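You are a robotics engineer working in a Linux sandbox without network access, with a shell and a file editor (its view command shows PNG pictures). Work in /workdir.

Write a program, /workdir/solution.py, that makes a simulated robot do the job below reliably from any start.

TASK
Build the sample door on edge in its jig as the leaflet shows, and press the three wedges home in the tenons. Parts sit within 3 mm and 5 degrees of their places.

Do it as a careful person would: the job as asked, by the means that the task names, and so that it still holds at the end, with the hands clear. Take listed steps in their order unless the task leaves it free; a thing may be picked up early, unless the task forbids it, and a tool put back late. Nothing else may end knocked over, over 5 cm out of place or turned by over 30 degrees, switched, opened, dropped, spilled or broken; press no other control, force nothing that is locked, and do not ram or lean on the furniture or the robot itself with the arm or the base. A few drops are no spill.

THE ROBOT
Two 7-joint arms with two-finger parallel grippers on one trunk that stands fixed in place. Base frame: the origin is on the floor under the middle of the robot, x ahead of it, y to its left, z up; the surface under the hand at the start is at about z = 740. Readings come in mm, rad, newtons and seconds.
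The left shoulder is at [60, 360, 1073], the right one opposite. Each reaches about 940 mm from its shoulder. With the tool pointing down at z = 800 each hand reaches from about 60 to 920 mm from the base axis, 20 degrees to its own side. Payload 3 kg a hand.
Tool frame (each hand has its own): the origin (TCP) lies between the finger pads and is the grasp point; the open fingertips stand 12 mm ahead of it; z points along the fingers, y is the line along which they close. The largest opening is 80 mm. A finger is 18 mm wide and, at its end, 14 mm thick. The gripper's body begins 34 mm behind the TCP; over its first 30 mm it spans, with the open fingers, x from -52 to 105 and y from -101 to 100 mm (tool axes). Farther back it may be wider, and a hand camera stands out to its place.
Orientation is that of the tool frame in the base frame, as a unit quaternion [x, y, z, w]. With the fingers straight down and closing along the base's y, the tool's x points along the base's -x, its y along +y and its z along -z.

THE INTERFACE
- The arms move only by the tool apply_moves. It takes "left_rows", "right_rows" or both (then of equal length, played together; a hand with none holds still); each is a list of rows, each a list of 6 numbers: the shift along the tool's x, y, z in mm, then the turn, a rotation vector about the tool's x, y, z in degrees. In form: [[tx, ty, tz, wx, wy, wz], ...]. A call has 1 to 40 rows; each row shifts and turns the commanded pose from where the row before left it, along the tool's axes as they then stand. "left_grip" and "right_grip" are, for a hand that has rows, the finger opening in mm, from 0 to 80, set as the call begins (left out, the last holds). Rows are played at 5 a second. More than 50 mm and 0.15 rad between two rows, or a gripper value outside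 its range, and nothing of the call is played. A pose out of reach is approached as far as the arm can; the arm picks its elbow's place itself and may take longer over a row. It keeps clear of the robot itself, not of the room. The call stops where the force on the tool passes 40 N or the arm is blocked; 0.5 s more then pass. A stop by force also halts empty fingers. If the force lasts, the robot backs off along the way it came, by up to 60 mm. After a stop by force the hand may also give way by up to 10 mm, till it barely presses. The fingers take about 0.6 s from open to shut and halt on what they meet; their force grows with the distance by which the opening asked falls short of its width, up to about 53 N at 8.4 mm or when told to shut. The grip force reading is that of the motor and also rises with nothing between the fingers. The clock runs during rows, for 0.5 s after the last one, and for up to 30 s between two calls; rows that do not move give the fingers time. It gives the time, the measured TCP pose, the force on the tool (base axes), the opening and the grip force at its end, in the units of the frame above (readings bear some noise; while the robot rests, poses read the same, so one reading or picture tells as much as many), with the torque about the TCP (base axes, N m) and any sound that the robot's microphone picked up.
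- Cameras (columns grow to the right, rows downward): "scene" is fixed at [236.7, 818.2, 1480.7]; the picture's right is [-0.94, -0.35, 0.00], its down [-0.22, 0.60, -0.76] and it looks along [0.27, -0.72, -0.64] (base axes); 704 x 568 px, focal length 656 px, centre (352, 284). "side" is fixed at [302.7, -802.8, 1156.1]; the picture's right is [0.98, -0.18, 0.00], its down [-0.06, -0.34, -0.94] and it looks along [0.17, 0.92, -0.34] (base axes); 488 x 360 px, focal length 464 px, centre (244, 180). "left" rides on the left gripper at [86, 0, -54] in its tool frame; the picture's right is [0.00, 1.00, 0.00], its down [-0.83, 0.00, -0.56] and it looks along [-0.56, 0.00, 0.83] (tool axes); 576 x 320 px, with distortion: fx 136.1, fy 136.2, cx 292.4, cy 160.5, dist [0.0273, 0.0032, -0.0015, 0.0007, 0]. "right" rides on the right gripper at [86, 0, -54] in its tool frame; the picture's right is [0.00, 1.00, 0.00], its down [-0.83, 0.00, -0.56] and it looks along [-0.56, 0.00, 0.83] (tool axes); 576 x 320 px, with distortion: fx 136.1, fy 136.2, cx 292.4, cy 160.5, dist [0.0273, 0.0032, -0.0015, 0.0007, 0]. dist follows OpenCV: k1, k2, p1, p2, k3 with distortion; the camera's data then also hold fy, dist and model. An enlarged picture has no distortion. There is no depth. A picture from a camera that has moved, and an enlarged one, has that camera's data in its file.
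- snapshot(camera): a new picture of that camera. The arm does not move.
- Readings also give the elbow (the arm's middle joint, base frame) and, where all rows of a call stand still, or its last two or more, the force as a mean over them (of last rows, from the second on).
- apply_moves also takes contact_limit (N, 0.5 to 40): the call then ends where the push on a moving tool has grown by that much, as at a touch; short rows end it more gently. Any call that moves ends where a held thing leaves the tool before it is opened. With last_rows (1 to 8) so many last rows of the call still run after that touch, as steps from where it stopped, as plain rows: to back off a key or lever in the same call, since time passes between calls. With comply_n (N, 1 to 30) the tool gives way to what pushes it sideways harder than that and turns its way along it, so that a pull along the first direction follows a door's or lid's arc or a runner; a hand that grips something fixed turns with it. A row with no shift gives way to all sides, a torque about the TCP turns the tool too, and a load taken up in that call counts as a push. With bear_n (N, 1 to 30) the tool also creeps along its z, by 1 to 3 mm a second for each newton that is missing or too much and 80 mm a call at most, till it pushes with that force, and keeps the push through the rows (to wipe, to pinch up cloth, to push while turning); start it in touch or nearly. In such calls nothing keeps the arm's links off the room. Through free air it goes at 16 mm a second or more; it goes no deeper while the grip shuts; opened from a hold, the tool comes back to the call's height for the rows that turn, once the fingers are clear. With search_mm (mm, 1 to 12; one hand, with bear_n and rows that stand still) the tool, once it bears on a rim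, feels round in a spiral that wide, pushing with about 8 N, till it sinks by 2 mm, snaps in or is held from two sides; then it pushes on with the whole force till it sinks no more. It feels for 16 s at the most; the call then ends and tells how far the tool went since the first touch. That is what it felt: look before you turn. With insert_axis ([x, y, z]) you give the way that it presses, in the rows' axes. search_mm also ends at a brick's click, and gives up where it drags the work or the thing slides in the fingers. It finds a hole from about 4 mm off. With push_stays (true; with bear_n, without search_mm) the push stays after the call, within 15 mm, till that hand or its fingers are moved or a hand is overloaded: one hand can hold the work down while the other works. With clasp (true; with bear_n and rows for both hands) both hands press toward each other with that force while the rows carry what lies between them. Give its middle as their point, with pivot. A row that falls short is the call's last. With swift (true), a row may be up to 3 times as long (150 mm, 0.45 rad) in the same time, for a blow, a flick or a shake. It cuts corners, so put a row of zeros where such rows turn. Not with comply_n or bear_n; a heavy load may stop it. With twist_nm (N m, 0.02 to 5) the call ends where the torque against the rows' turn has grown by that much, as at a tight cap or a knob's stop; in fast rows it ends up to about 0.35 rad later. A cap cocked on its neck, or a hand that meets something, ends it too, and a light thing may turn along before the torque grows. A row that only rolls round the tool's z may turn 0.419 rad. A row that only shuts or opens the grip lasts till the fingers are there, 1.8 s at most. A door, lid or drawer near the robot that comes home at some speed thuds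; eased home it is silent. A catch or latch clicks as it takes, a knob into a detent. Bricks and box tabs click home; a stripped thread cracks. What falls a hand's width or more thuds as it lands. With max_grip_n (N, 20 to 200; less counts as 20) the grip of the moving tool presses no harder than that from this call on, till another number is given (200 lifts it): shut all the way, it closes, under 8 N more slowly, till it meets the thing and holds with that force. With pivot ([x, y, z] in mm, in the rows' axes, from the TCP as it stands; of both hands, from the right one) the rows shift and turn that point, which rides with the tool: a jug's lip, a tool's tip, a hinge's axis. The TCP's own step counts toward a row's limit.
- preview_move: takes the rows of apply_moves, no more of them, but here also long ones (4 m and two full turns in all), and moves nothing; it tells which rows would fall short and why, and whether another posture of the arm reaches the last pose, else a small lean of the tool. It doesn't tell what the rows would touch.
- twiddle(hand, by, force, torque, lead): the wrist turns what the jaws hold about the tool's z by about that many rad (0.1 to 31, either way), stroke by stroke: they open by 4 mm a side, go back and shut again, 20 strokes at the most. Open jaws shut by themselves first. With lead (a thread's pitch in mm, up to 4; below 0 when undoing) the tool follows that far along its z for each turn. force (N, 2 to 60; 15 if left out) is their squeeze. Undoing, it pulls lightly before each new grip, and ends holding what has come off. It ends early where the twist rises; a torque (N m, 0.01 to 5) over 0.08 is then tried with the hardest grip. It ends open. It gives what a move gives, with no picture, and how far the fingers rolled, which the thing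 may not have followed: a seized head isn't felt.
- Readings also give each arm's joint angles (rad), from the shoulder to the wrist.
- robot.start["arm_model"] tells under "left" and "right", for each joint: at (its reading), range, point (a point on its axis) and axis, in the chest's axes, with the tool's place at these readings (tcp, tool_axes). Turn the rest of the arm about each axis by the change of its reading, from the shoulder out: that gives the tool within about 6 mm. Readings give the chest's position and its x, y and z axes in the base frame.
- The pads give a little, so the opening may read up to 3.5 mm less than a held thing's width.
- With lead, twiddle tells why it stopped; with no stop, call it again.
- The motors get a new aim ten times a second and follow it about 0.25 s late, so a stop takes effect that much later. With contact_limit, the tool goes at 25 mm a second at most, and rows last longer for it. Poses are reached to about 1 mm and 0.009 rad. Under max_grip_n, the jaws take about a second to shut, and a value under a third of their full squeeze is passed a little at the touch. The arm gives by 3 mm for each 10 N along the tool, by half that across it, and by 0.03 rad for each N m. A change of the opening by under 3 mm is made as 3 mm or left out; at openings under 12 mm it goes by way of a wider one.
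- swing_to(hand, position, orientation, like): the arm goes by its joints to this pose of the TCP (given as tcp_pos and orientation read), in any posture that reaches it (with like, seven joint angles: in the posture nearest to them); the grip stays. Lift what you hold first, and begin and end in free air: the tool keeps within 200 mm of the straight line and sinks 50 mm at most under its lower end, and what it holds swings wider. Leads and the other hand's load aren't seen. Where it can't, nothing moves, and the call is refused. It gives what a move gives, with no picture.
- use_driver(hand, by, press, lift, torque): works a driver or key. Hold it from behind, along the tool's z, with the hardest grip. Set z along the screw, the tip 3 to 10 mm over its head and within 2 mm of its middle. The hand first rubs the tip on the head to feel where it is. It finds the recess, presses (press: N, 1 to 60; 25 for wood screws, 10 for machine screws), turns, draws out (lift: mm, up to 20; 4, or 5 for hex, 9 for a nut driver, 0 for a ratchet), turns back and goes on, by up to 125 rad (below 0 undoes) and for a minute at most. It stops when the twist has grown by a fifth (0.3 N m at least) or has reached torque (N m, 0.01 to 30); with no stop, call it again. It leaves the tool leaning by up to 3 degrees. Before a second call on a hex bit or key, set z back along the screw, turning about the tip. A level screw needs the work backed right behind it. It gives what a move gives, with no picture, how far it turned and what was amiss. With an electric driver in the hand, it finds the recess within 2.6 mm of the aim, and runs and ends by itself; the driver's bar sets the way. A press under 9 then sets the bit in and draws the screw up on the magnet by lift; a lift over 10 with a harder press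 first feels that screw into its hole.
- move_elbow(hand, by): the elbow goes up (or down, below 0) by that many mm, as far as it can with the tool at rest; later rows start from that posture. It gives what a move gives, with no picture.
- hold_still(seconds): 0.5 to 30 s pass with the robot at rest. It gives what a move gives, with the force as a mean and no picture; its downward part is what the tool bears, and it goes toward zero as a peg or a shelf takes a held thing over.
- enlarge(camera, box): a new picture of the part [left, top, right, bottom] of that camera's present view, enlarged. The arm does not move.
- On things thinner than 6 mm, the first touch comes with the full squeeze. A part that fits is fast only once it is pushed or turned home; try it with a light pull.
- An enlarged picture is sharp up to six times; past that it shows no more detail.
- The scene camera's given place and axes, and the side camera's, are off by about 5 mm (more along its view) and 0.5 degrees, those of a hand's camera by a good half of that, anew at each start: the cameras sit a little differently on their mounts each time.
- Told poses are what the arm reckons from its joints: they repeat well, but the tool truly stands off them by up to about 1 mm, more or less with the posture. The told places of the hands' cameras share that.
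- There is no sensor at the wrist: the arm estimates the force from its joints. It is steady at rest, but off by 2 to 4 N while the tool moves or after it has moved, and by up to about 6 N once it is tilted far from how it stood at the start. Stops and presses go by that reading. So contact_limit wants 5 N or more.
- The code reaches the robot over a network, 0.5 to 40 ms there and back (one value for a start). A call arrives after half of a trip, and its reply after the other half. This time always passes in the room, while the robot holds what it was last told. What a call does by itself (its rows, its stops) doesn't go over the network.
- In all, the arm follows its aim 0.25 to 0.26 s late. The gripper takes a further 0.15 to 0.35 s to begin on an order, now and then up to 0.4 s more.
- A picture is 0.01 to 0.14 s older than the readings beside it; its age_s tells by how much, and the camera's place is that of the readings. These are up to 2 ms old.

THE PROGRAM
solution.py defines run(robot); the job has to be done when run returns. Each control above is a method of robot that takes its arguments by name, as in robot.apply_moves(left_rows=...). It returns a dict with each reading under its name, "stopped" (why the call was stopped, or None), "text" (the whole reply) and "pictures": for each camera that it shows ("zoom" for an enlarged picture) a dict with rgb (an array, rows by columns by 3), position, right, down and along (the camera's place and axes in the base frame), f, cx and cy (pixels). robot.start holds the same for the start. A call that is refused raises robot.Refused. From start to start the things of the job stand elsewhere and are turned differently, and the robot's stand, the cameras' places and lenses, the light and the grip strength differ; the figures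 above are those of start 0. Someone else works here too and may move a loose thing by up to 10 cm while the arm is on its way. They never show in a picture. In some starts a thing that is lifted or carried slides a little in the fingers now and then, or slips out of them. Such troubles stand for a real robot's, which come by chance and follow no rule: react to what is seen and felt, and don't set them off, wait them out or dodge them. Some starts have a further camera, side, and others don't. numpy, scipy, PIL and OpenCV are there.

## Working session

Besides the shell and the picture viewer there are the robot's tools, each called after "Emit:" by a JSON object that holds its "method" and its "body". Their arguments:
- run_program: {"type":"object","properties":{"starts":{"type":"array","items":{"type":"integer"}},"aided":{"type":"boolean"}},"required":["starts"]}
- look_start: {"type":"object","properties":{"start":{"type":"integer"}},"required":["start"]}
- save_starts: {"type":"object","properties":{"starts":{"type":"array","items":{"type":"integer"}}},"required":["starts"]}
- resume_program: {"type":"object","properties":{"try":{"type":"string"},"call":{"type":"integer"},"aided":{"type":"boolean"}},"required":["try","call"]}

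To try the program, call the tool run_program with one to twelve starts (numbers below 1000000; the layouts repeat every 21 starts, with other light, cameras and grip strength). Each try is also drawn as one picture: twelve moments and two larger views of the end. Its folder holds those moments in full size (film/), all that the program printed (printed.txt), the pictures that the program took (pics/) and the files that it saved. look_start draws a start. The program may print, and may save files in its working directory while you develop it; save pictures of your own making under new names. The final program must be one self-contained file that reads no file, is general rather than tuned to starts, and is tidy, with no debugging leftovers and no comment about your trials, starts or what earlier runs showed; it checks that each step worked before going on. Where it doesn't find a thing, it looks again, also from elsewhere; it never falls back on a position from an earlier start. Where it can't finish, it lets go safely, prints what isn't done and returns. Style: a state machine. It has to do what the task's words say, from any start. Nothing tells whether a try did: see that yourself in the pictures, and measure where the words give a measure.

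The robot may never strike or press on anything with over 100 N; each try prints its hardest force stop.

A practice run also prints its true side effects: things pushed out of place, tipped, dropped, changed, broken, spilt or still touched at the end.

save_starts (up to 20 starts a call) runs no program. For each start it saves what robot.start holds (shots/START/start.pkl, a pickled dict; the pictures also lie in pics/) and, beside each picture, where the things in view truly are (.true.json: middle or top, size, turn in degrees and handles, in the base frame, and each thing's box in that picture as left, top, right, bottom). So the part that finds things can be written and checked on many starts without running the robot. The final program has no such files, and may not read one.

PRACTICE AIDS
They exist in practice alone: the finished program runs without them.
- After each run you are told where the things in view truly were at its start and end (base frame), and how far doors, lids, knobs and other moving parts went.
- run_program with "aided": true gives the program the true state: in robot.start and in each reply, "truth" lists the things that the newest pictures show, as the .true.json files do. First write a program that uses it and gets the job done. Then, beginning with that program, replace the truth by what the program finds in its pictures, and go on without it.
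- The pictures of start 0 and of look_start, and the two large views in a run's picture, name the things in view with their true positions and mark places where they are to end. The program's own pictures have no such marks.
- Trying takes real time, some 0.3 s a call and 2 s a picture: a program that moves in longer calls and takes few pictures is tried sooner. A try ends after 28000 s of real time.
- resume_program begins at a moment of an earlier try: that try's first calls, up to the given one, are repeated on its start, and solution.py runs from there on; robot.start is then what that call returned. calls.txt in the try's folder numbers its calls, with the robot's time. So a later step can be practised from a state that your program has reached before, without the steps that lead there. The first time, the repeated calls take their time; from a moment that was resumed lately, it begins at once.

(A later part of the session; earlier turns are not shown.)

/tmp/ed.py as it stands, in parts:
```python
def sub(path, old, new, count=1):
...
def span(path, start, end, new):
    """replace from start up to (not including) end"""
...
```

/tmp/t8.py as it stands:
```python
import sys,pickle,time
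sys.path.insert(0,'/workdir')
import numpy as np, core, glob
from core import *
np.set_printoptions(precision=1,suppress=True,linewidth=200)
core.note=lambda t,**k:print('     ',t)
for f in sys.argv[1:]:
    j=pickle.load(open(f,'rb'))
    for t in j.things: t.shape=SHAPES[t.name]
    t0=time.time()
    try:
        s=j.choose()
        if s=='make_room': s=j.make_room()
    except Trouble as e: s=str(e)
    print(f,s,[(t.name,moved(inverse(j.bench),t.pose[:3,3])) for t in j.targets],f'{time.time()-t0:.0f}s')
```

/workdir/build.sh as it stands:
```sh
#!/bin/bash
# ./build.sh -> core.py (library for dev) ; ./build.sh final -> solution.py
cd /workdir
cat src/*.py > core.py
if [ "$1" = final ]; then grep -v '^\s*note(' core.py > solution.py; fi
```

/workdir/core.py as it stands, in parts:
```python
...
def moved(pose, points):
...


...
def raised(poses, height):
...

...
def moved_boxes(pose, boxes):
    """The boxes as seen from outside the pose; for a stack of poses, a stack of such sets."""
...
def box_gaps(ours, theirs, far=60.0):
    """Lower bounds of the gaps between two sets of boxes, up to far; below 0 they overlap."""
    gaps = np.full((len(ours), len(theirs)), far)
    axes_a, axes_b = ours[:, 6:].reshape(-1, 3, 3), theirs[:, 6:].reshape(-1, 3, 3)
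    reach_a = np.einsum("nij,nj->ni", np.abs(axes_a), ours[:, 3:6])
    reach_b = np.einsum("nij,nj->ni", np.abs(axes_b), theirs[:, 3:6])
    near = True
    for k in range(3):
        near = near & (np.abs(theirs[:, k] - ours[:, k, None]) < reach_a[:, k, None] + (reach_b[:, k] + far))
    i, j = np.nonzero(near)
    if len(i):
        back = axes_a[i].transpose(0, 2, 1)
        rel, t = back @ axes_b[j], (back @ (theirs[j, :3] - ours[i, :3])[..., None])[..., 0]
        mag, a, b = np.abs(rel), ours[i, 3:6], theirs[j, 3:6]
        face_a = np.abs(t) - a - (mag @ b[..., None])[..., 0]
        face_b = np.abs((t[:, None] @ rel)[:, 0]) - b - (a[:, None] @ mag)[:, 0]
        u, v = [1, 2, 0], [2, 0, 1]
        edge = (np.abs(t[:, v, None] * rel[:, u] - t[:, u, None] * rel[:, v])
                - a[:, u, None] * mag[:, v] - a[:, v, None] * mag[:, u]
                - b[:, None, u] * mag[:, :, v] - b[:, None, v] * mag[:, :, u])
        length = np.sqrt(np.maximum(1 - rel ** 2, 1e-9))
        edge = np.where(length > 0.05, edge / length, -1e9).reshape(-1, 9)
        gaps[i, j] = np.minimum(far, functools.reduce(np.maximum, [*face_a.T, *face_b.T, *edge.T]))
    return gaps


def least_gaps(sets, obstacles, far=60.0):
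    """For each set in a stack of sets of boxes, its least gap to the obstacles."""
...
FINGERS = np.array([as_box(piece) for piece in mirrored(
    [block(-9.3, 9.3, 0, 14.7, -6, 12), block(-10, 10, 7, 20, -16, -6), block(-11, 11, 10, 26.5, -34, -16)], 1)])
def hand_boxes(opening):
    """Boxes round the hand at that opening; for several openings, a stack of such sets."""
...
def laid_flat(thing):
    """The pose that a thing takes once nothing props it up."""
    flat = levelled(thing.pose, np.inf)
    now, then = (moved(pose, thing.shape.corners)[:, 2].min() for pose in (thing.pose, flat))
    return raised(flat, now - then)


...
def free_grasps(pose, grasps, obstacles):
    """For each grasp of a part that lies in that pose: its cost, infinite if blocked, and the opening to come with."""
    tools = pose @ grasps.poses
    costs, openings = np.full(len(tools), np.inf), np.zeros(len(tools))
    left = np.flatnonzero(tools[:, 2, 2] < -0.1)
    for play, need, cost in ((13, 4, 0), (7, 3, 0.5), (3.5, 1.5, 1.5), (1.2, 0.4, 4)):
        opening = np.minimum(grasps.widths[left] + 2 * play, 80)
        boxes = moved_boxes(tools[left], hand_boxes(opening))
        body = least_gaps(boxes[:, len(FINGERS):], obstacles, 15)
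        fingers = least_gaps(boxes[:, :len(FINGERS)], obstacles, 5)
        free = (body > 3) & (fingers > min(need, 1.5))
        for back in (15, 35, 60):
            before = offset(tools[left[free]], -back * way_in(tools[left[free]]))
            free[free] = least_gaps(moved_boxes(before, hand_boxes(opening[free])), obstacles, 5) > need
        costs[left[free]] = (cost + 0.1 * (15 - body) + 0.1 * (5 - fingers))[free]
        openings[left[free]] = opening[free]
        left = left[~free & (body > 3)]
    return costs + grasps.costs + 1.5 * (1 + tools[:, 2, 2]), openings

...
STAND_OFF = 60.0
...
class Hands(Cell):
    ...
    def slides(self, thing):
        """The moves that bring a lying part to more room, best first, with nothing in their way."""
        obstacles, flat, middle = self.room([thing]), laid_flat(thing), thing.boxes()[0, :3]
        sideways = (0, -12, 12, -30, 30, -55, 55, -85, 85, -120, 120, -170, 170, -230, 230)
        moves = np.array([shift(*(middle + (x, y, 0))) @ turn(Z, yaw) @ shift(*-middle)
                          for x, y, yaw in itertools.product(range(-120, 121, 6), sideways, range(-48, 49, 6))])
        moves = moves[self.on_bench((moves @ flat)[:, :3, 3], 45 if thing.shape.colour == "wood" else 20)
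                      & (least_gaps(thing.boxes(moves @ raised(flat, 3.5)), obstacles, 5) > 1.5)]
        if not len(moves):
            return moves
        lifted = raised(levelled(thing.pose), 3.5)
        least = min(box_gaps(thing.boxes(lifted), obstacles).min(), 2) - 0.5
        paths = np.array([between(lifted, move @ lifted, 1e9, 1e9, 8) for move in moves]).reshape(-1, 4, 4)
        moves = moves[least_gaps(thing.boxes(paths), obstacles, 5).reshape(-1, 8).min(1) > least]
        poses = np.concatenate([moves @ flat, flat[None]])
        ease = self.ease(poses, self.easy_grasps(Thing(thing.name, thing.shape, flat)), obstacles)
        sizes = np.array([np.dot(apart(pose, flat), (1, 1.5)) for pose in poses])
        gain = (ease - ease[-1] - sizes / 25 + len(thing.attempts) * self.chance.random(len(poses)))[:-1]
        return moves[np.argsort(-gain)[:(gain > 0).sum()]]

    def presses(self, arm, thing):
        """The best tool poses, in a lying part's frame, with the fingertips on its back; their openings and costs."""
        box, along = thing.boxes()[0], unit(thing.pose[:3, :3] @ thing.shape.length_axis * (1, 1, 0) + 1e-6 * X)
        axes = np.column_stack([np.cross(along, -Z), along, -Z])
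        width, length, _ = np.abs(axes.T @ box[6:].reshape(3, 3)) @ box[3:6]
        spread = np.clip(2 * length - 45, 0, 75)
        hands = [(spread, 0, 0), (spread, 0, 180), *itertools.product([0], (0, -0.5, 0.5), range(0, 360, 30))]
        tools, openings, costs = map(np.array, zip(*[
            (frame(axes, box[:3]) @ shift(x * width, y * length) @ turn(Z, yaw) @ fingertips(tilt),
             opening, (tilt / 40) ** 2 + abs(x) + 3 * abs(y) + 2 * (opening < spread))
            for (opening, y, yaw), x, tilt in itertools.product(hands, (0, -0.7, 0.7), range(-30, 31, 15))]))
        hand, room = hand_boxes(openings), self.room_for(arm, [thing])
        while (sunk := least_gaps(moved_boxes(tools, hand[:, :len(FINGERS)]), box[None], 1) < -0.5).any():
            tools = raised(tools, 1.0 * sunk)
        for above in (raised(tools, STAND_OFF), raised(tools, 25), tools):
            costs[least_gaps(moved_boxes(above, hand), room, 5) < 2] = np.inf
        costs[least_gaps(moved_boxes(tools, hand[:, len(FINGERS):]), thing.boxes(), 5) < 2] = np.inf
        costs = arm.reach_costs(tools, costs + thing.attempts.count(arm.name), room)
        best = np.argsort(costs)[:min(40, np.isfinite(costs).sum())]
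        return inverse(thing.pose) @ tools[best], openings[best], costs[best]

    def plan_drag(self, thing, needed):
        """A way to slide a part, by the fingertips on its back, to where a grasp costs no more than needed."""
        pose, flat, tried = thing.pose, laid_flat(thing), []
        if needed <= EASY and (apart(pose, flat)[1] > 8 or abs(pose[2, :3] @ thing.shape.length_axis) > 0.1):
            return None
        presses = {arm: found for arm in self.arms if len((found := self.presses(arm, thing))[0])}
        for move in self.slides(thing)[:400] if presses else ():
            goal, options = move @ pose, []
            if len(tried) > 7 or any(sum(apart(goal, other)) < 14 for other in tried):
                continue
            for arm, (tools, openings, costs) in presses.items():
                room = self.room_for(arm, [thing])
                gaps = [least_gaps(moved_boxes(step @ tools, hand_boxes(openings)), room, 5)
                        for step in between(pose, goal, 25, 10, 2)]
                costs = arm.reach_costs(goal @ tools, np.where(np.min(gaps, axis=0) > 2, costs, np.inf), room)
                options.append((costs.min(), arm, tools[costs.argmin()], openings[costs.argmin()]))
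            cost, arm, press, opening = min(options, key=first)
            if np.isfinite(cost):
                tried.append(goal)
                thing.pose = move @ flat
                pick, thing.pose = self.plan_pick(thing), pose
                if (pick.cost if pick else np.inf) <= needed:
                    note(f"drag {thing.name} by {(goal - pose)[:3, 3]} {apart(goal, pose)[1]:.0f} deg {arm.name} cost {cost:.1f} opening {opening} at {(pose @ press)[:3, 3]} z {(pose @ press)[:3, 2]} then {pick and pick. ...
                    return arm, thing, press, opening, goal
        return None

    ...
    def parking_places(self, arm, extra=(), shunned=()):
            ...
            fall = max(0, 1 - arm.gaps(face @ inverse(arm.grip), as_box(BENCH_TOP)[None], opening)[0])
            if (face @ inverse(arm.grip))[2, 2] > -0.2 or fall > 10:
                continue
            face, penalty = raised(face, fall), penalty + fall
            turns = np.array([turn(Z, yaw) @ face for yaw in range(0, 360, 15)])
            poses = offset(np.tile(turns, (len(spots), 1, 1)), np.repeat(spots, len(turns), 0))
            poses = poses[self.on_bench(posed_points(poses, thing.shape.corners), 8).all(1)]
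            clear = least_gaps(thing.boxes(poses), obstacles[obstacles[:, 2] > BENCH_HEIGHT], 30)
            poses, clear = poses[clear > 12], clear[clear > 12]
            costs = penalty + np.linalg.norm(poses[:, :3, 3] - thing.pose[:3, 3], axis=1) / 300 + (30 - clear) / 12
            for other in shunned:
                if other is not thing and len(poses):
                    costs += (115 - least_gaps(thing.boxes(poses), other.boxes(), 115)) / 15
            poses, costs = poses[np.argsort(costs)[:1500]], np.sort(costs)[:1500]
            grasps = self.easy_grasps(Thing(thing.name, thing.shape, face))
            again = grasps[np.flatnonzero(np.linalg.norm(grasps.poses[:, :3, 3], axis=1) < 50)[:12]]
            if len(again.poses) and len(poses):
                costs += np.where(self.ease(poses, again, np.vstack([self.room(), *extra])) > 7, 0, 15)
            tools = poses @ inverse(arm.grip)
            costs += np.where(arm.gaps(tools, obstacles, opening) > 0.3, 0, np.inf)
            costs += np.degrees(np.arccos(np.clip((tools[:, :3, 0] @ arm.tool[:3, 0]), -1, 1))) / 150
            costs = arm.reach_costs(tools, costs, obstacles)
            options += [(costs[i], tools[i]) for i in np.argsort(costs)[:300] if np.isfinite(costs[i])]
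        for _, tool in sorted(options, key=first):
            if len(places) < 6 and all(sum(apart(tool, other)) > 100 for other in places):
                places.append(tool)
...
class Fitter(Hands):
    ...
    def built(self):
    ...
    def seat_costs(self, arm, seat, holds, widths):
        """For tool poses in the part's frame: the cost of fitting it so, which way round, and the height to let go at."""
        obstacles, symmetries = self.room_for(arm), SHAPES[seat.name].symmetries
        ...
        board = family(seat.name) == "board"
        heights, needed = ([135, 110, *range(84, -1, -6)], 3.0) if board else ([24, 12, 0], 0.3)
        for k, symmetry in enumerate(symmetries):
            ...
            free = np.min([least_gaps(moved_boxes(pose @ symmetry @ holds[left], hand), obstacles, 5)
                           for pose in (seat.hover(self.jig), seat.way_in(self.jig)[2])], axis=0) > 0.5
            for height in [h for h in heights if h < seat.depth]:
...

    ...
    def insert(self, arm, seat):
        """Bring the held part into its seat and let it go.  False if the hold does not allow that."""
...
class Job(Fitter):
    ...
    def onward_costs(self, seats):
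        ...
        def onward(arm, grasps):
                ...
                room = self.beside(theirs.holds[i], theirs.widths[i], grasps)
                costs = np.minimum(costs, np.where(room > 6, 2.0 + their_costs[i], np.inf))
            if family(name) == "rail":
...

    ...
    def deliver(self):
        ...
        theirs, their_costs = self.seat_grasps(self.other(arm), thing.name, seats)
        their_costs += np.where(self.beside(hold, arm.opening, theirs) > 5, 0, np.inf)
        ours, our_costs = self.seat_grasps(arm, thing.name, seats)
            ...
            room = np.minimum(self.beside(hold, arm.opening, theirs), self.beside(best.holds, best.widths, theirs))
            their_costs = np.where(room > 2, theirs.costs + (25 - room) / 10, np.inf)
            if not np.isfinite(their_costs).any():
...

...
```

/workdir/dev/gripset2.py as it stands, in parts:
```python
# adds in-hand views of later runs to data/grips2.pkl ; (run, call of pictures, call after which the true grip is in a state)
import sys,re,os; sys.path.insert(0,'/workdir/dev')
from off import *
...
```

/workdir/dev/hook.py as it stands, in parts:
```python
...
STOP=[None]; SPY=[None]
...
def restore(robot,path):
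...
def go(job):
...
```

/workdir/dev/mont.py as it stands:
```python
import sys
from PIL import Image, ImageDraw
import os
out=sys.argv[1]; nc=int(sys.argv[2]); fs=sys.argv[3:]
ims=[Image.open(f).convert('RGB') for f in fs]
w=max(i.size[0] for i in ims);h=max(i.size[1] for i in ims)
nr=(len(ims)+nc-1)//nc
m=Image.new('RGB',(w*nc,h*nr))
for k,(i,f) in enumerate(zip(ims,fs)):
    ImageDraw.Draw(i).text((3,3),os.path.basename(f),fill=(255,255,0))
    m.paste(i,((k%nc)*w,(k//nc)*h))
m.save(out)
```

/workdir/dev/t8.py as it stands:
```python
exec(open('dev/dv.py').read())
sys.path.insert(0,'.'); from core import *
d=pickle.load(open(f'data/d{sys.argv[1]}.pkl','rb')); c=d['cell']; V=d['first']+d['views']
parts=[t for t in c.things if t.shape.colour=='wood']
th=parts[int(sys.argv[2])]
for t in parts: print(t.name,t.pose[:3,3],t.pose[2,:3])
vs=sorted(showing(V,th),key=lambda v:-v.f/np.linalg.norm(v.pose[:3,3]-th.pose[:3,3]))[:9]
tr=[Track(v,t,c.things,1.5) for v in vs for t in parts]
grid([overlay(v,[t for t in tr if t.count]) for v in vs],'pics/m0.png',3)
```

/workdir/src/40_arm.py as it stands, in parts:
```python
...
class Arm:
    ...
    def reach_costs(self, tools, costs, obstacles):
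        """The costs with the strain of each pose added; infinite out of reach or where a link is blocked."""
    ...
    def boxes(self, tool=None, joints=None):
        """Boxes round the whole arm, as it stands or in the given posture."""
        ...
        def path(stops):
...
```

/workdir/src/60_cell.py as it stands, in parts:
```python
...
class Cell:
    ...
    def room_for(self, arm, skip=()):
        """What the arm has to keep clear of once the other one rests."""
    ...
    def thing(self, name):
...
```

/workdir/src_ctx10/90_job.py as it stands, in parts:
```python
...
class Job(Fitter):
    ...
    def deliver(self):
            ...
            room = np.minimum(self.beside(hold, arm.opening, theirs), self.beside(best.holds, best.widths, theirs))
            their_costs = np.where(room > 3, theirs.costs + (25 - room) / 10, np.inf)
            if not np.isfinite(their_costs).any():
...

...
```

```bash
cd /workdir; cat > /tmp/e1.py <<'EOF'
import sys; sys.path.insert(0,'/workdir/dev')
from ed import *
sub(G,"np.full((len(ours), len(theirs)), far)","np.full((len(ours), len(theirs)), float(far))")
sub(R,"((13, 4, 0), (7, 3, 0.5), (3.5, 1.5, 1.5), (1.2, 0.4, 4))","((13, 4.9, 0), (7, 4, 0.5), (3.5, 2, 1.5), (1.2, 1, 4))")
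sub(R,"free = (body > 3) & (fingers > min(need, 1.5))","free = (body > 4) & (fingers > min(need, 2))")
sub(R,"left[~free & (body > 3)]","left[~free & (body > 4)]")
sub(J,"np.where(room > 6, 2.0","np.where(room > 7, 2.0")
sub(J,"theirs) > 5, 0, np.inf)","theirs) > 6, 0, np.inf)")
sub(J,"np.where(room > 2, theirs.costs","np.where(room > 3, theirs.costs")
sub(H,"*extra])) > 7, 0, 15)","*extra])) > 8, 0, 15)")
sub(H,"least = min(box_gaps(thing.boxes(lifted), obstacles).min(), 2) - 0.5","least = min(box_gaps(thing.boxes(lifted), obstacles).min(), 3) - 1")
sub(H,"np.min(gaps, axis=0) > 2, costs","np.min(gaps, axis=0) > 3, costs")
sub(H,"poses[clear > 12], clear[clear > 12]","poses[clear > 13], clear[clear > 13]")
sub(D,"-1, -6)], 3.0) if board else ([24, 12, 0], 0.3)","-1, -6)], 4.0) if board else ([24, 12, 0], 1.0)")
sub(D,"axis=0) > 0.5","axis=0) > 1")
sub(F,"now, then = (moved(pose, thing.shape.corners)[:, 2].min() for pose in (thing.pose, flat))","now, then = (moved(pose, np.vstack(thing.shape.pieces))[:, 2].min() for pose in (thing.pose, flat))")
EOF
python3 /tmp/e1.py && ./build.sh; OMP_NUM_THREADS=1 python3 /tmp/t8.py runs/044_start71/st/0688.pkl; ls runs/044_start71/st | tail -30; cat /tmp/t6.py
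```

```text
      step red board hindering []
      drag red board by [-72.   0.   0.] 0 deg right cost 0.8 opening 61.949683466278785 at [386.3  29.2 770.6] z [-0.  0. -1.] then 1.399226920099483
runs/044_start71/st/0688.pkl slide [('red board', array([-55.3,  59.5,  16.4]))] 3s
0895recover.pkl
0895search.pkl
1003.pkl
1003make_room.pkl
1003recover.pkl
1003search.pkl
1106.pkl
1106make_room.pkl
1106recover.pkl
1106search.pkl
1208.pkl
1208make_room.pkl
1208recover.pkl
1208search.pkl
1313.pkl
1313make_room.pkl
1313recover.pkl
1313search.pkl
1418.pkl
1418make_room.pkl
1418recover.pkl
1418search.pkl
1522.pkl
1522recover.pkl
1522search.pkl
1626.pkl
1626recover.pkl
1626search.pkl
1734.pkl
1734make_room.pkl
import sys,pickle,time
sys.path.insert(0,'/workdir')
import numpy as np, core
from core import *
np.set_printoptions(precision=1,suppress=True,linewidth=200)
core.note=lambda t,**k:print('     ',t)
j=pickle.load(open(sys.argv[1],'rb'))
for t in j.things: t.shape=SHAPES[t.name]
j.choose(); t=j.targets[0]; B=inverse(j.bench)
print([(o.name,moved(B,o.pose[:3,3])) for o in j.loose()])
for a in j.arms:
    p=j.presses(a,t); print(a.name,len(p[0]),p[2][:5])
    for q in p[0][:3]: print('   ',(B@t.pose@q)[:3,3],(B@t.pose@q)[:3,2],(B@t.pose@q)[:3,0])
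s=j.slides(t); print(len(s),[(tuple((m@t.pose-t.pose)[:2,3].round().astype(int).tolist()),round(apart(m,np.eye(4))[1])) for m in s[:14]])
print(box_gaps(t.boxes(),j.room([t])).min(1))
flat=laid_flat(t); print(B@t.pose,B@flat); ob=j.room([t]); g=j.easy_grasps(Thing(t.name,t.shape,flat)); print(len(g.poses))
P=np.array([offset(flat,-d*X) for d in range(0,121,12)]); print(j.ease(P,g,ob),least_gaps(t.boxes(raised(P,3.5)),ob,5))
```

```bash
cd /workdir; cat dev/lg.sh dev/mk.sh dev/dump.sh dev/tfind.py; cat dev/hook.py
```

```text
#!/bin/bash
# dev/lg.sh RUN START [from call] [to call] : short log
d=$(ls -d /workdir/runs/$(printf %03d $1)_start$2); 
grep -v "N |None$\|\] check\|==\|truth\|view_door\|meet cost\|slot \|step \|deliver " $d/log.txt | sed 's/ [0-9]*s r[0-9]* c[0-9]*\]/]/; s/  */ /g; s/\[ /[/g; s/ \]/]/g; s/ after (0, 0, 0)//; s/; the commanded pose.*//; s/#ov\//#/; s/stops so far: [0-9]*, the hardest at [0-9]* N//' | awk -v a=${3:-0} -v b=${4:-99999} '{n=substr($1,2)+0; if(n>=a&&n<=b)print}' | cut -c1-220
#!/bin/bash
# dev/mk.sh 'stop expr' [run call] : writes a dev stub into solution.py
cd /workdir; ./build.sh
if [ -n "$2" ]; then P=$(ls -d /workdir/runs/$2_*)/st/$(printf %04d $3).pkl; J="restore(robot,'$P')"; else J="core.Job(Spy(robot))"; fi
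cat > solution.py <<F
import sys
sys.path.insert(0,'/workdir/dev')
from hook import *
def run(robot):
    STOP[0]=lambda j: $1
    j=$J
    $4
    go(j)
F
#!/bin/bash
# dev/dump.sh RUNDIR CALL NAME x y : stub that pickles (job, A, B, close views)
cd /workdir; ./build.sh; cat > solution.py <<G
import sys
sys.path.insert(0,'/workdir/dev')
from hook import *
def run(robot):
    j=restore(robot,'/workdir/runs/$1/st/$(printf %04d $2).pkl')
    for a in j.arms: j.get_clear(a)
    c=j.look_round(np.array([$4,$5,750.])); a=j.survey(core.STATIONS[0]); b=j.survey(core.STATIONS[1])
    j.robot=None
    pickle.dump((j,a,b,c),open('/workdir/data/$3.pkl','wb'))
G
import sys; sys.path.insert(0,'/workdir/dev')
from off import *
import copy
which=sys.argv[1]; combos=sys.argv[2:]
for combo in combos:
    d=pickle.load(open(f'/workdir/data/{which}.pkl','rb')); j=d[0]; j.robot=Dummy()
    for t in j.things: t.shape=SHAPES[t.name]
    sets={'A':d[1],'B':d[2]}
    if len(d)>3:
        c=d[3]
        if isinstance(c[0],list): sets.update({str(i):v for i,v in enumerate(c)})
        else: sets['0']=c
    V=sum((sets[k] for k in combo),[])
    print('=====',which,combo,len(V)); t0=time.time()
    core.note=lambda t,quiet=False,**k: None if quiet or t.startswith(('check','seen')) else print('  ',t)
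    j.find_parts(V)
    print([(t.name,t.pose[:3,3].round().tolist()) for t in j.loose() if t.shape.colour!='wood'],round(time.time()-t0))
import sys,os,time,pickle,traceback,copy
sys.path.insert(0,'/workdir'); sys.dont_write_bytecode=True
import numpy as np,cv2
np.set_printoptions(precision=2,suppress=True,linewidth=200)
import core
LOG=open('log.txt','w'); T0=time.time(); NOW=[0,0]; PICS=[0]
os.makedirs('ov',exist_ok=True); os.makedirs('st',exist_ok=True)
STOP=[None]; SPY=[None]
class Halt(BaseException): pass
def draw(views,things):
    ims=[]
    for v in views:
        im=v.rgb.copy()
        for th in things:
            t=core.Track(v,th,things,1.0)
            if t.count:
                uv=v.project(core.moved(th.pose,t.points))[0]
                for p,q in zip(uv,t.support()):
                    x,y=np.rint(p).astype(int); im[max(y-1,0):y+1,max(x-1,0):x+1]=(0,255,255) if q>.4 else (255,0,255)
        ims.append(im)
    if not ims: return
    w=max(i.shape[1] for i in ims);h=max(i.shape[0] for i in ims)
    ims=[np.pad(i,((0,h-i.shape[0]),(0,w-i.shape[1]),(0,0))) for i in ims]
    if len(ims)>1 and len(ims)%2: ims.append(ims[0]*0)
    im=np.vstack([np.hstack(ims[i:i+2]) for i in range(0,len(ims),2)])
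    PICS[0]+=1; cv2.imwrite(f'ov/{PICS[0]:03d}.jpg',im[...,::-1],[1,90]); return f'ov/{PICS[0]:03d}'
QUIET=open('quiet.txt','w')
def note(text,views=None,things=(),job=None,quiet=False,trouble=None):
    if trouble is not None and not isinstance(trouble,core.Trouble): text+='\n'+traceback.format_exc()
    if quiet: return print(NOW[1],text,file=QUIET,flush=True)
    if views: text+=' #'+str(draw(views,things))
    print(f'[{NOW[1]} {NOW[0]:.0f}s r{time.time()-T0:.0f} c{time.process_time():.0f}]',text,file=LOG,flush=True)
    if text.startswith('view_door') and SPY[0].truth:
        print('      truth:','; '.join(f"{t['name']} {t['centre']} z {t['foot_top_z']} yaw {t['yaw']} tilt {t['tilt']}" for t in SPY[0].truth if abs(t['centre'][0]-things[0].pose[0,3])<15 and abs(t['centre'][1]-things[0].pose[1,3])<170).replace('.0',''),file=LOG,flush=True)
    if job is not None:
        r=job.robot; job.robot=None
        p=f'st/{NOW[1]:04d}.pkl'
        pickle.dump(job,open(p if not os.path.exists(p) else p[:-4]+job.state+'.pkl','wb')); job.robot=r
        if STOP[0] and STOP[0](job): raise Halt()
core.note=note
class Spy:
    def __init__(s,r): s.r=r; s.start=r.start; s.Refused=r.Refused; s.truth=r.start.get('truth'); SPY[0]=s
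    def __getattr__(s,k):
        def f(**kw):
            try: rep=getattr(s.r,k)(**kw)
            except s.Refused as e:
                note(f'   > REFUSED {k} {e}'); raise
            NOW[1]+=1
            if 'time_s' in rep: NOW[0]=rep['time_s']
            if rep.get('truth'): s.truth=rep['truth']
            extra=[l for l in rep['text'].split('\n') if not l.startswith(('time_s','left_','right_','chest')) and 'joints allow' not in l]
            extra=[l for l in extra if not l.startswith('stops so far')]
            if k not in('enlarge','preview_move') and (extra or rep['stopped']): note(f"   > {k} {' '.join(extra)[:200]} |{rep.get('heard')}")
            return rep
        return f
def restore(robot,path):
    job=pickle.load(open(path,'rb')); job.robot=Spy(robot); job.sounds=''
    for k,v in dict(latest=None,searches=0,chance=np.random.default_rng(0)).items(): job.__dict__.setdefault(k,v)
    NOW[1]=int(os.path.basename(path)[:4])
    for t in job.things: t.shape=core.SHAPES[t.name]
    for s in job.seats:
        n=core.Seat(s.name,s.place[0,3],s.place[2,3]); s.entry,s.depth,s.play=n.entry,n.depth,n.play
    return job
def go(job):
    try: job.run()
    except Halt: note('halt')
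    except Exception: note(traceback.format_exc()); traceback.print_exc()
def inject(plan,seed=0):
    """dev only: drop one part of each listed family somewhere on a carry"""
    rng=np.random.default_rng(seed+int(abs(SPY[0].start['left_tcp_pos'][0])*10)); plan=[[f,int(rng.integers({'board':5,'wedge':3,'rail':5,'stile':2}[f]))] for f in plan]
    follow,travel=core.Cell.follow,core.Cell.try_travel; armed=[False]
    def try_travel(s,arm,tool):
        if arm.held:
            for p in plan:
                if p[0]==core.family(arm.held.name):
                    p[1]-=1; armed[0]|=p[1]==-1
        return travel(s,arm,tool)
    def f(s,arm,poses,**o):
        if armed[0] and arm.held and len(poses)>3:
            armed[0]=False; k=max(1,int(rng.random()**1.5*len(poses))); follow(s,arm,poses[:k]); th,arm.held=arm.held,None
            note(f'INJECT drop {th.name} at {th.pose[:3,3]}'); s.set_grip(arm,min(80,arm.opening+14)); s.set_grip(arm,0)
            raise core.Lost(f'the {th.name} has left the fingers')
        return follow(s,arm,poses,**o)
    core.Cell.follow,core.Cell.try_travel=f,try_travel

def inject_lift(plan,seed=0):
    """dev only: drop one part of each listed family while it is lifted"""
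    rng=np.random.default_rng(seed+int(abs(SPY[0].start['left_tcp_pos'][0])*10)); plan=[[f,int(rng.integers({'board':6,'wedge':3,'rail':3,'stile':2}[f]))] for f in plan]
    lift=core.Hands.lift
    def f(s,arm,height=70.0):
        hit=False
        if arm.held and height==70:
            for p in plan:
                if p[0]==core.family(arm.held.name):
                    p[1]-=1; hit|=p[1]==-1
        if not hit: return lift(s,arm,height)
        lift(s,arm,float(rng.uniform(25,75))); th,arm.held=arm.held,None
        note(f'INJECT lift drop {th.name} at {th.pose[:3,3]}'); s.set_grip(arm,min(80,arm.opening+6)); s.set_grip(arm,0)
        raise core.Lost(f'the {th.name} has left the fingers')
    core.Hands.lift=f

def inject_behind(plan,seed=0,span=(20,50)):
    """dev only: drop one part of each listed family behind the door"""
    rng=np.random.default_rng(seed+int(abs(SPY[0].start['left_tcp_pos'][0])*10)); plan=[[f,int(rng.integers({'board':6,'wedge':3,'rail':3,'stile':2}[f]))] for f in plan]
    line_up=core.Fitter.line_up
    def f(s,arm,seat):
        hit=False
        for p in plan:
            if p[0]==core.family(arm.held.name):
                p[1]-=1; hit|=p[1]==-1
        if not hit: return line_up(s,arm,seat)
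        s.straight(arm,core.raised(arm.tool,20)); s.straight(arm,core.offset(arm.tool,-rng.uniform(*span)*s.jig[:3,1])); th,arm.held=arm.held,None
        note(f'INJECT behind drop {th.name} at {th.pose[:3,3]}'); s.set_grip(arm,min(80,arm.opening+14)); s.set_grip(arm,0)
        raise core.Lost(f'the {th.name} has left the fingers')
    core.Fitter.line_up=f
```

```bash
cd /workdir; dev/mk.sh "len(j.built())>=7 and j.state=='choose'" 044 688 2>&1; ls -d runs/044_*; cat > solution.py <<'EOF'
import sys
sys.path.insert(0,'/workdir/dev')
from hook import *
def run(robot):
    j=restore(robot,'/workdir/runs/044_start71/st/0688.pkl')
    n=len(j.built())
    STOP[0]=lambda j: len(j.built())>n and j.state=='choose'
    go(j)
EOF
dev/lg.sh 44 71 600 700; (OMP_NUM_THREADS=1 nohup python3 dev/fake.py 0 1 2 3 4 5 6 7 8 9 10 11 12 13 14 15 16 17 18 > /tmp/fake12a.txt 2>&1 &)
```

```text
runs/044_start49
runs/044_start51
runs/044_start68
runs/044_start71
[602] seen white board 66.0 q 0.75 colour 1.00 80 off [-0. 0.19 0.58 0.25 -0.1 -0.03]
[602] fetch red board at [432.11 -330.57 767.59] left cost 0.3 grasp [0. 0. 16.5] z [-0.01 -0. -1.] width 9.0 opening 35.0
[607] confirm red board q 0.80 moved [2. 0.8] #063
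[613] grip red board q 0.74 opening 8.1 change [0.34 0.34 0.19 0.1 0.14 0.08] #064
[620] grip red board q 0.72 opening 8.1 change [0.13 -0. -0.03 -0.06 0.04 0.06] #065
[620] line_up red board 66.0 left error [0.75 2.71 -1.23 0.24 0.07 0.02] #066
[621] entered 0 None at [-0.82 0.11 -0.41 -0.23 0.01 0.23] force [0.6 0.6 0.5]
[622] > apply_moves stopped in row 17 (left hand): the force on the tool changed by as much as was asked
[622] lowered drop 0.0 at [-0.21 0.8 -0.29 -0.23 -0.49 0.25] force [1.6 1.1 2.7]
[630] seen red board 66.0 q 0.77 colour 0.94 94 off [-0.51 0.36 1.51 0.34 -0.17 0.]
[630] fetch lock stile at [289.67 -30.03 758.63] left cost 0.0 grasp [-0. 0. 3.5] z [0. -0. -1.] width 22.0 opening 48.0
[636] confirm lock stile q 0.81 moved [1.6 0.1] #068
[643] grip lock stile q 0.81 opening 22.0 change [-0.25 0.36 -0.57 0.08 -0. 0.03] #069
[647] > apply_moves stopped in row 4 (left hand): the force on the tool changed by as much as was asked
[649] TROUBLE the red board cannot be grasped
[688] leaflet 0.88 moved [6.1 0.4]
[688] seen red board 66.0 q 1.00 colour 0.67 127 off [0. 0. 0. 0. -0. -0.]
[688] seen red board -66.0 q 1.00 colour 0.69 170 off [-0. 0. 0. 0. -0. -0.]
[688] found lock stile 0.77 [239. -31.3 758.45] [-0. 0. 1.]
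[688] found red board 0.54 [399.74 29.31 756.61] [-0. -0.75 -0.66]
[688] missing []
[688] TROUBLE the red board cannot be grasped
```

Emit:
{"method": "resume_program", "body": {"try": "044_start71", "call": 688}}

```text
start 71: the program ran to its end; ended at 2249 s after 1366 calls; force stops 0; side effects: none; picture: runs/045_start71/film.png
truly, at the start (base frame, mm): hinge stile middle [348.0, 9.0, 758.0], turned 85.0 degrees; lock stile middle [291.0, -30.0, 758.0], turned -90.0 degrees; end rail middle [319.0, 113.0, 758.0], turned -124.0 degrees; lock rail middle [432.0, -94.0, 784.0], turned -52.0 degrees; end rail middle [233.0, 368.0, 758.0], turned 171.0 degrees; red door board middle [301.0, -330.0, 767.0], turned -90.0 degrees; red door board middle [433.0, -330.0, 767.0], turned -90.0 degrees; white door board middle [389.0, -330.0, 767.0], turned -90.0 degrees; white door board middle [521.0, -330.0, 767.0], turned -90.0 degrees; red door board middle [345.0, -330.0, 767.0], turned -90.0 degrees; red door board middle [477.0, -330.0, 767.0], turned -90.0 degrees; tenon wedge middle [368.0, 375.0, 763.0], turned -90.0 degrees; tenon wedge middle [416.0, 375.0, 763.0], turned -90.0 degrees; tenon wedge middle [464.0, 375.0, 763.0], turned -90.0 degrees; leaflet middle [690.0, -30.0, 873.0], turned -90.0 degrees; mitred side middle [421.0, -583.0, 751.0], turned 0.0 degrees
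truly, at the end (base frame, mm): hinge stile middle [456.0, -30.0, 766.0], turned 90.0 degrees; lock stile middle [240.0, -31.0, 758.0], turned -90.0 degrees; end rail middle [456.0, -163.0, 853.0], turned 91.0 degrees; lock rail middle [456.0, -31.0, 853.0], turned 89.0 degrees; end rail middle [456.0, 101.0, 853.0], turned -90.0 degrees; red door board middle [456.0, 35.0, 800.0], turned -90.0 degrees; red door board middle [457.0, 35.0, 887.0], turned -90.0 degrees; white door board middle [456.0, 35.0, 843.0], turned -90.0 degrees; white door board middle [456.0, -97.0, 843.0], turned -90.0 degrees; red door board middle [406.0, 30.0, 759.0], turned -89.0 degrees; red door board middle [456.0, -97.0, 800.0], turned -90.0 degrees; tenon wedge middle [368.0, 375.0, 763.0], turned -90.0 degrees; tenon wedge middle [416.0, 375.0, 763.0], turned -90.0 degrees; tenon wedge middle [464.0, 375.0, 763.0], turned -90.0 degrees; mitred side middle [421.0, -583.0, 751.0], turned 0.0 degrees; mitred side middle [421.0, -647.0, 751.0], turned -180.0 degrees
Trouble in state slide: the red board is not where it was
Trouble in state slide: the red board is not where it was
Trouble in state slide: the red board is not where it was
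Trouble in state slide: the red board is not where it was
Trouble in state slide: the red board is not where it was
Trouble in state slide: the red board is not where it was
Trouble in state slide: the red board is not where it was
Trouble in state slide: the red board is not where it was
Trouble in state slide: the red board is not where it was
Trouble in state slide: the red board is not where it was
Trouble in state slide: the red board is not where it was
Trouble in state slide: the red board is not where it was
Not done: red board, lock stile, wedge, wedge, wedge
```

```bash
cd /workdir; dev/lg.sh 45 71 | head -70; ls runs/045_start71/ov | head -30; cat /tmp/fake12a.txt
```

```text
[688] drag red board by [-72. 0. 0.] 0 deg right cost 0.8 opening 61.949683466278785 at [386.29 29.19 770.61] z [-0. 0. -1.] then 1.399226920099483
[692] confirm red board q 0.75 moved [1.6 0.2] #001
[694] > apply_moves stopped in row 8 (right hand): the force on the tool changed by as much as was asked
[698] flat -0.01 against -0.01 gap -1.0
[698] confirm red board q -0.01 moved [4.5 0.1] #002
[698] TROUBLE the red board is not where it was
[740] leaflet 0.85 moved [6.1 0.3]
[804] found lock stile 0.76 [238.99 -31.29 758.56] [-0. 0. 1.]
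[804] found red board 0.55 [399.98 29.73 756.81] [-0.01 0.74 -0.67]
[804] missing []
[804] drag red board by [-72. 0. 0.] 0 deg right cost 0.8 opening 61.98394527619183 at [386.57 29.58 770.81] z [-0. 0. -1.] then 1.3961983357190368
[812] confirm red board q 0.75 moved [2. 0.3] #003
[814] > apply_moves stopped in row 7 (right hand): the force on the tool changed by as much as was asked
[818] flat -0.01 against -0.00 gap -0.1
[818] confirm red board q -0.00 moved [3.7 0.1] #004
[818] TROUBLE the red board is not where it was
[860] leaflet 0.86 moved [5.8 0.3]
[926] found lock stile 0.79 [238.99 -31.37 758.67] [0. -0. 1.]
[926] found red board 0.59 [400.11 29.39 756.76] [0. -0.74 -0.67]
[926] missing []
[926] drag red board by [-72. 0. 0.] 0 deg right cost 0.8 opening 61.82781087543616 at [386.71 29.28 770.76] z [-0. 0. -1.] then 1.398122662120503
[935] confirm red board q 0.76 moved [2.2 0.2] #005
[937] > apply_moves stopped in row 6 (right hand): the force on the tool changed by as much as was asked
[941] flat -0.01 against -0.01 gap -0.6
[941] confirm red board q -0.01 moved [4.3 0.1] #006
[941] TROUBLE the red board is not where it was
[985] leaflet 0.86 moved [5.2 0.4]
[1045] seen red board 66.0 q 1.00 colour 0.67 392 off [0. 0. 0. 0. -0. -0.]
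[1045] found lock stile 0.79 [238.92 -31.27 758.52] [0. -0. 1.]
[1045] found red board 0.40 [400.21 29.8 756.8] [0. 0.74 -0.67]
[1045] missing []
[1045] drag red board by [-72. 0. 0.] 0 deg right cost 0.8 opening 61.894330318106185 at [386.85 29.7 770.8] z [-0. -0. -1.] then 1.4165879998994613
[1054] confirm red board q 0.75 moved [2.1 0.1] #007
[1056] > apply_moves stopped in row 7 (right hand): the force on the tool changed by as much as was asked
[1060] flat -0.01 against -0.01 gap -1.3
[1060] confirm red board q -0.01 moved [4.6 0.2] #008
[1060] TROUBLE the red board is not where it was
[1063] > move_elbow right hand out of reach, approached as far as the arm can: row 1 |None
[1106] leaflet 0.87 moved [5.6 1.6]
[1171] seen red board 66.0 q 1.00 colour 0.70 400 off [0. 0. 0. 0. -0. -0.]
[1171] found lock stile 0.78 [238.97 -31.2 758.57] [0. -0. 1.]
[1171] found red board 0.56 [400.69 29.41 757.07] [-0. -0.73 -0.68]
[1171] missing []
[1171] drag red board by [-72. -12. 0.] 0 deg right cost 0.8 opening 61.91199393638206 at [387.42 29.34 771.07] z [0. 0. -1.] then 1.4931362328377809
[1180] confirm red board q 0.76 moved [1.9 0.2] #009
[1182] > apply_moves stopped in row 8 (right hand): the force on the tool changed by as much as was asked
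[1186] flat -0.01 against -0.00 gap -0.8
[1186] confirm red board q -0.00 moved [4.5 0.3] #010
[1186] TROUBLE the red board is not where it was
[1231] leaflet 0.86 moved [6. 0.4]
[1296] found lock stile 0.77 [238.97 -31.29 758.5] [-0. 0. 1.]
[1296] found red board 0.58 [401.25 29.17 757.2] [0. 0.72 -0.69]
[1296] missing []
[1296] drag red board by [-78. 0. 0.] 0 deg right cost 0.8 opening 61.92042791340411 at [388.12 29.03 772.2] z [0. 0. -1.] then 1.357867586327759
[1304] confirm red board q 0.75 moved [2.2 0.1] #011
[1306] > apply_moves stopped in row 8 (right hand): the force on the tool changed by as much as was asked
[1310] flat -0.00 against -0.01 gap -0.9
[1310] confirm red board q -0.01 moved [2.4 0.7] #012
[1310] TROUBLE the red board is not where it was
[1313] > move_elbow right hand out of reach, approached as far as the arm can: row 1 |None
[1356] leaflet 0.86 moved [5.1 0.5]
[1420] found lock stile 0.71 [238.95 -31.28 758.63] [-0. 0. 1.]
[1420] found red board 0.55 [401.75 28.82 757.3] [0.01 0.71 -0.71]
[1420] missing []
[1420] drag red board by [-78. 0. 0.] 0 deg right cost 0.8 opening 62.167457436194766 at [388.78 28.7 772.3] z [0. 0. -1.] then 1.4637774786873115
[1429] confirm red board q 0.75 moved [2.1 0.7] #013
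[1431] > apply_moves stopped in row 7 (right hand): the force on the tool changed by as much as was asked
[1435] flat -0.00 against -0.00 gap -0.6
[1435] confirm red board q -0.00 moved [2.8 0.8] #014
[1435] TROUBLE the red board is not where it was
001.jpg
002.jpg
003.jpg
004.jpg
005.jpg
006.jpg
007.jpg
008.jpg
009.jpg
010.jpg
011.jpg
012.jpg
013.jpg
014.jpg
015.jpg
016.jpg
017.jpg
018.jpg
019.jpg
020.jpg
021.jpg
022.jpg
023.jpg
024.jpg
0 OK calls 235 cpu 50 drops 0 {'slide': 1, 'put_aside': 0, 'search': 0, 'recover': 0} passes 3 worst 2.1 []
1 OK calls 250 cpu 55 drops 0 {'slide': 0, 'put_aside': 2, 'search': 0, 'recover': 0} passes 3 worst 2.0 []
2 OK calls 258 cpu 54 drops 0 {'slide': 0, 'put_aside': 2, 'search': 0, 'recover': 0} passes 4 worst 3.3 []
3 OK calls 249 cpu 52 drops 0 {'slide': 1, 'put_aside': 1, 'search': 0, 'recover': 0} passes 3 worst 2.8 []
4 OK calls 262 cpu 60 drops 0 {'slide': 0, 'put_aside': 3, 'search': 0, 'recover': 0} passes 3 worst 1.9 []
Traceback (most recent call last):
  File "/workdir/dev/fake.py", line 79, in <module>
    c=pickle.load(open(f'/workdir/data/d{n}.pkl','rb'))['cell']
                  ~~~~^^^^^^^^^^^^^^^^^^^^^^^^^^^^^^^^
FileNotFoundError: [Errno 2] No such file or directory: '/workdir/data/d5.pkl'
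```

```bash
cd /workdir; ls data/d*.pkl | tr '\n' ' '; (OMP_NUM_THREADS=1 nohup python3 dev/fake.py 8 11 12 13 14 15 17 > /tmp/fake12b.txt 2>&1 &); python3 dev/mont.py /tmp/m.png 1 runs/045_start71/ov/001.jpg runs/045_start71/ov/002.jpg; sed -n 690,700p runs/045_start71/calls.txt | cut -c1-300
```

```text
data/d0.pkl data/d1.pkl data/d11.pkl data/d12.pkl data/d13.pkl data/d14.pkl data/d15.pkl data/d17.pkl data/d19.pkl data/d2.pkl data/d3.pkl data/d4.pkl data/d8.pkl 690 920.4 s preview_move
691 924.3 s apply_moves
692 924.3 s enlarge
693 925.5 s apply_moves
694 927.5 s apply_moves
695 931.4 s apply_moves
696 932.9 s apply_moves
697 933.8 s apply_moves
698 933.8 s enlarge
699 934.1 s preview_move
700 940.0 s apply_moves
```

View /tmp/m.png

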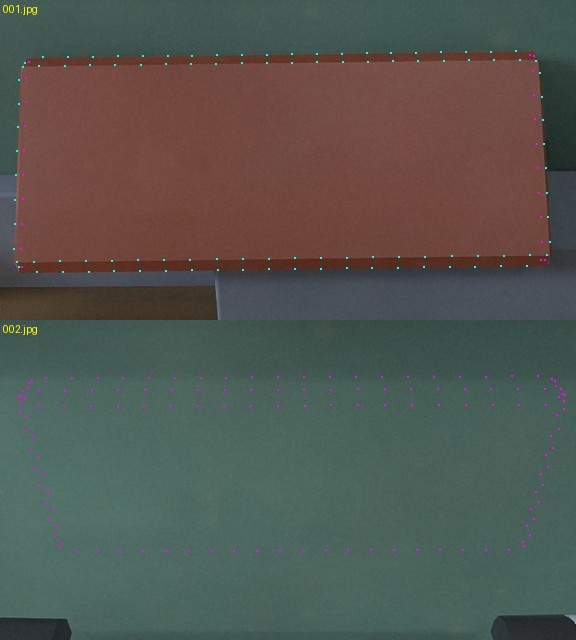

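```bash
cd /workdir; cat > /tmp/e2.py <<'EOF'
import sys; sys.path.insert(0,'/workdir/dev')
from ed import *
span(H,"        hand, room = hand_boxes(openings), self.room_for(arm, [thing])\n","        for above in (raised(tools, STAND_OFF)",'''        hand, room, heights = hand_boxes(openings), self.room_for(arm, [thing]), np.zeros(len(tools))
        while (sunk := least_gaps(moved_boxes(tools, hand[:, :len(FINGERS)]), box[None], 1) < -0.5).any():
            tools, heights = raised(tools, 1.0 * sunk), heights + sunk
        costs += (heights.max() - heights) / 3      # on a slope the fingertips would slip off
        costs += thing.attempts.count(arm.name) * (0.5 + self.chance.random(len(costs)))
''')
sub(H,"costs = arm.reach_costs(tools, costs + thing.attempts.count(arm.name), room)","costs = arm.reach_costs(tools, costs, room)")
EOF
python3 /tmp/e2.py && ./build.sh; OMP_NUM_THREADS=1 python3 /tmp/t8.py runs/044_start71/st/0688.pkl data/stuck1.pkl data/stuck14.pkl data/stuck15.pkl
cat > solution.py <<'EOF'
import sys
sys.path.insert(0,'/workdir/dev')
from hook import *
def run(robot):
    j=restore(robot,'/workdir/runs/044_start71/st/0688.pkl')
    n=len(j.built())
    STOP[0]=lambda j: len(j.built())>n and j.state=='choose' or NOW[1]>900
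    go(j)
EOF
```

```text
      step red board hindering []
      drag red board by [-72.   0.   0.] 0 deg right cost 3.8 opening 61.949683466278785 at [405.3  29.4 784.5] z [ 0.3  0.  -1. ] then 1.399226920099483
runs/044_start71/st/0688.pkl slide [('red board', array([-55.3,  59.5,  16.4]))] 3s
      step wedge hindering []
      drag wedge by [-90.   0.   0.] 0 deg left cost 2.4 opening 0.0 at [600.6 140.9 761.5] z [ 0.3 -0.  -1. ] then 1.3236761532884307
data/stuck1.pkl slide [('wedge', array([-51. , 176.3,   4.4]))] 2s
      step red board hindering []
      drag red board by [  6. -30.   0.] 6 deg right cost 4.1 opening 0.0 at [ 519.8 -198.3  763.9] z [-0.5  0.1 -0.9] then 1.3910864257843452
data/stuck14.pkl slide [('red board', array([  69.4, -142.4,    4.5]))] 2s
      step wedge hindering []
      drag wedge by [-42.  12.   0.] 0 deg left cost 0.3 opening 0.0 at [521.2 464.5 761.7] z [ 0.   0.3 -1. ] then 1.3546596239885687
data/stuck15.pkl slide [('wedge', array([-85.1, 440. ,   4.5]))] 1s
```

Emit:
{"method": "resume_program", "body": {"try": "044_start71", "call": 688}}

```text
start 71: the program ran to its end; ended at 1086 s after 225 calls; force stops 0; side effects: none; picture: runs/046_start71/film.png
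truly, at the start (base frame, mm): hinge stile middle [348.0, 9.0, 758.0], turned 85.0 degrees; lock stile middle [291.0, -30.0, 758.0], turned -90.0 degrees; end rail middle [319.0, 113.0, 758.0], turned -124.0 degrees; lock rail middle [432.0, -94.0, 784.0], turned -52.0 degrees; end rail middle [233.0, 368.0, 758.0], turned 171.0 degrees; red door board middle [301.0, -330.0, 767.0], turned -90.0 degrees; red door board middle [433.0, -330.0, 767.0], turned -90.0 degrees; white door board middle [389.0, -330.0, 767.0], turned -90.0 degrees; white door board middle [521.0, -330.0, 767.0], turned -90.0 degrees; red door board middle [345.0, -330.0, 767.0], turned -90.0 degrees; red door board middle [477.0, -330.0, 767.0], turned -90.0 degrees; tenon wedge middle [368.0, 375.0, 763.0], turned -90.0 degrees; tenon wedge middle [416.0, 375.0, 763.0], turned -90.0 degrees; tenon wedge middle [464.0, 375.0, 763.0], turned -90.0 degrees; leaflet middle [690.0, -30.0, 873.0], turned -90.0 degrees; mitred side middle [421.0, -583.0, 751.0], turned 0.0 degrees
truly, at the end (base frame, mm): hinge stile middle [456.0, -30.0, 766.0], turned 90.0 degrees; lock stile middle [240.0, -31.0, 758.0], turned -90.0 degrees; end rail middle [456.0, -163.0, 853.0], turned 91.0 degrees; lock rail middle [456.0, -31.0, 853.0], turned 89.0 degrees; end rail middle [456.0, 101.0, 853.0], turned -90.0 degrees; red door board middle [456.0, 35.0, 800.0], turned -90.0 degrees; red door board middle [457.0, 35.0, 887.0], turned -90.0 degrees; white door board middle [456.0, 35.0, 843.0], turned -90.0 degrees; white door board middle [456.0, -97.0, 843.0], turned -90.0 degrees; red door board middle [384.0, 29.0, 744.0], turned -90.0 degrees; red door board middle [456.0, -97.0, 800.0], turned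 -90.0 degrees; tenon wedge middle [368.0, 375.0, 763.0], turned -90.0 degrees; tenon wedge middle [416.0, 375.0, 763.0], turned -90.0 degrees; tenon wedge middle [464.0, 375.0, 763.0], turned -90.0 degrees; leaflet middle [690.0, -30.0, 873.0], turned -90.0 degrees; mitred side middle [421.0, -583.0, 751.0], turned 0.0 degrees
Trouble in state slide: the red board is not where it was
Trouble in state choose: no red board is found
```

```bash
cd /workdir; dev/lg.sh 46 71 | head -70; cat /tmp/fake12b.txt; grep guess runs/046_start71/quiet.txt | tail -12;  python3 dev/mont.py /tmp/m.png 1 runs/046_start71/ov/002.jpg
```

```text
[688] drag red board by [-72. 0. 0.] 0 deg right cost 3.8 opening 61.949683466278785 at [405.33 29.36 784.53] z [0.26 0. -0.97] then 1.399226920099483
[692] confirm red board q 0.75 moved [1.7 0.2] #001
[697] confirm red board q 0.08 moved [3.6 1.3] #002
[697] TROUBLE the red board is not where it was
[742] leaflet 0.86 moved [5.8 0.3]
[806] found lock stile 0.80 [239.01 -31.29 758.57] [-0. 0. 1.]
[806] found None 0.00 None None
[806] missing ['red board']
[806] TROUBLE no red board is found
[846] leaflet 0.84 moved [5.5 1.3]
[913] seen red board 66.0 q 1.00 colour 0.68 377 off [0. 0. 0. 0. -0. -0.]
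[913] seen red board -66.0 q 1.00 colour 0.61 375 off [-0. 0. 0. 0. -0. -0.]
[913] found lock stile 0.78 [238.98 -31.27 758.49] [-0. -0. 1.]
[913] found red board 0.46 [382.99 29.13 744.75] [0. -1. 0.02]
[913] missing []
[913] halt
8 OK calls 250 cpu 43 drops 0 {'slide': 0, 'put_aside': 1, 'search': 0, 'recover': 0} passes 3 worst 1.3 []
11 OK calls 247 cpu 58 drops 0 {'slide': 0, 'put_aside': 2, 'search': 0, 'recover': 0} passes 3 worst 2.9 []
12 OK calls 228 cpu 48 drops 0 {'slide': 0, 'put_aside': 0, 'search': 0, 'recover': 0} passes 3 worst 1.4 []
13 OK calls 248 cpu 53 drops 0 {'slide': 1, 'put_aside': 1, 'search': 0, 'recover': 0} passes 3 worst 2.4 []
14 OK calls 279 cpu 49 drops 0 {'slide': 1, 'put_aside': 3, 'search': 0, 'recover': 0} passes 3 worst 1.3 []
15 OK calls 255 cpu 50 drops 0 {'slide': 1, 'put_aside': 1, 'search': 0, 'recover': 0} passes 4 worst 1.3 []
17 OK calls 235 cpu 45 drops 0 {'slide': 0, 'put_aside': 1, 'search': 0, 'recover': 0} passes 3 worst 2.8 []
806   guess [239.32 -31.09 757.43] -> [239.01 -31.29 758.57] q 0.80 value 0.80
913   guess [239.42 -31.62 759.42] -> [238.98 -31.27 758.49] q 0.78 value 0.78
913   guess [382.87  28.13 743.76] -> [382.99  29.13 744.75] q 0.55 value 0.46
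```

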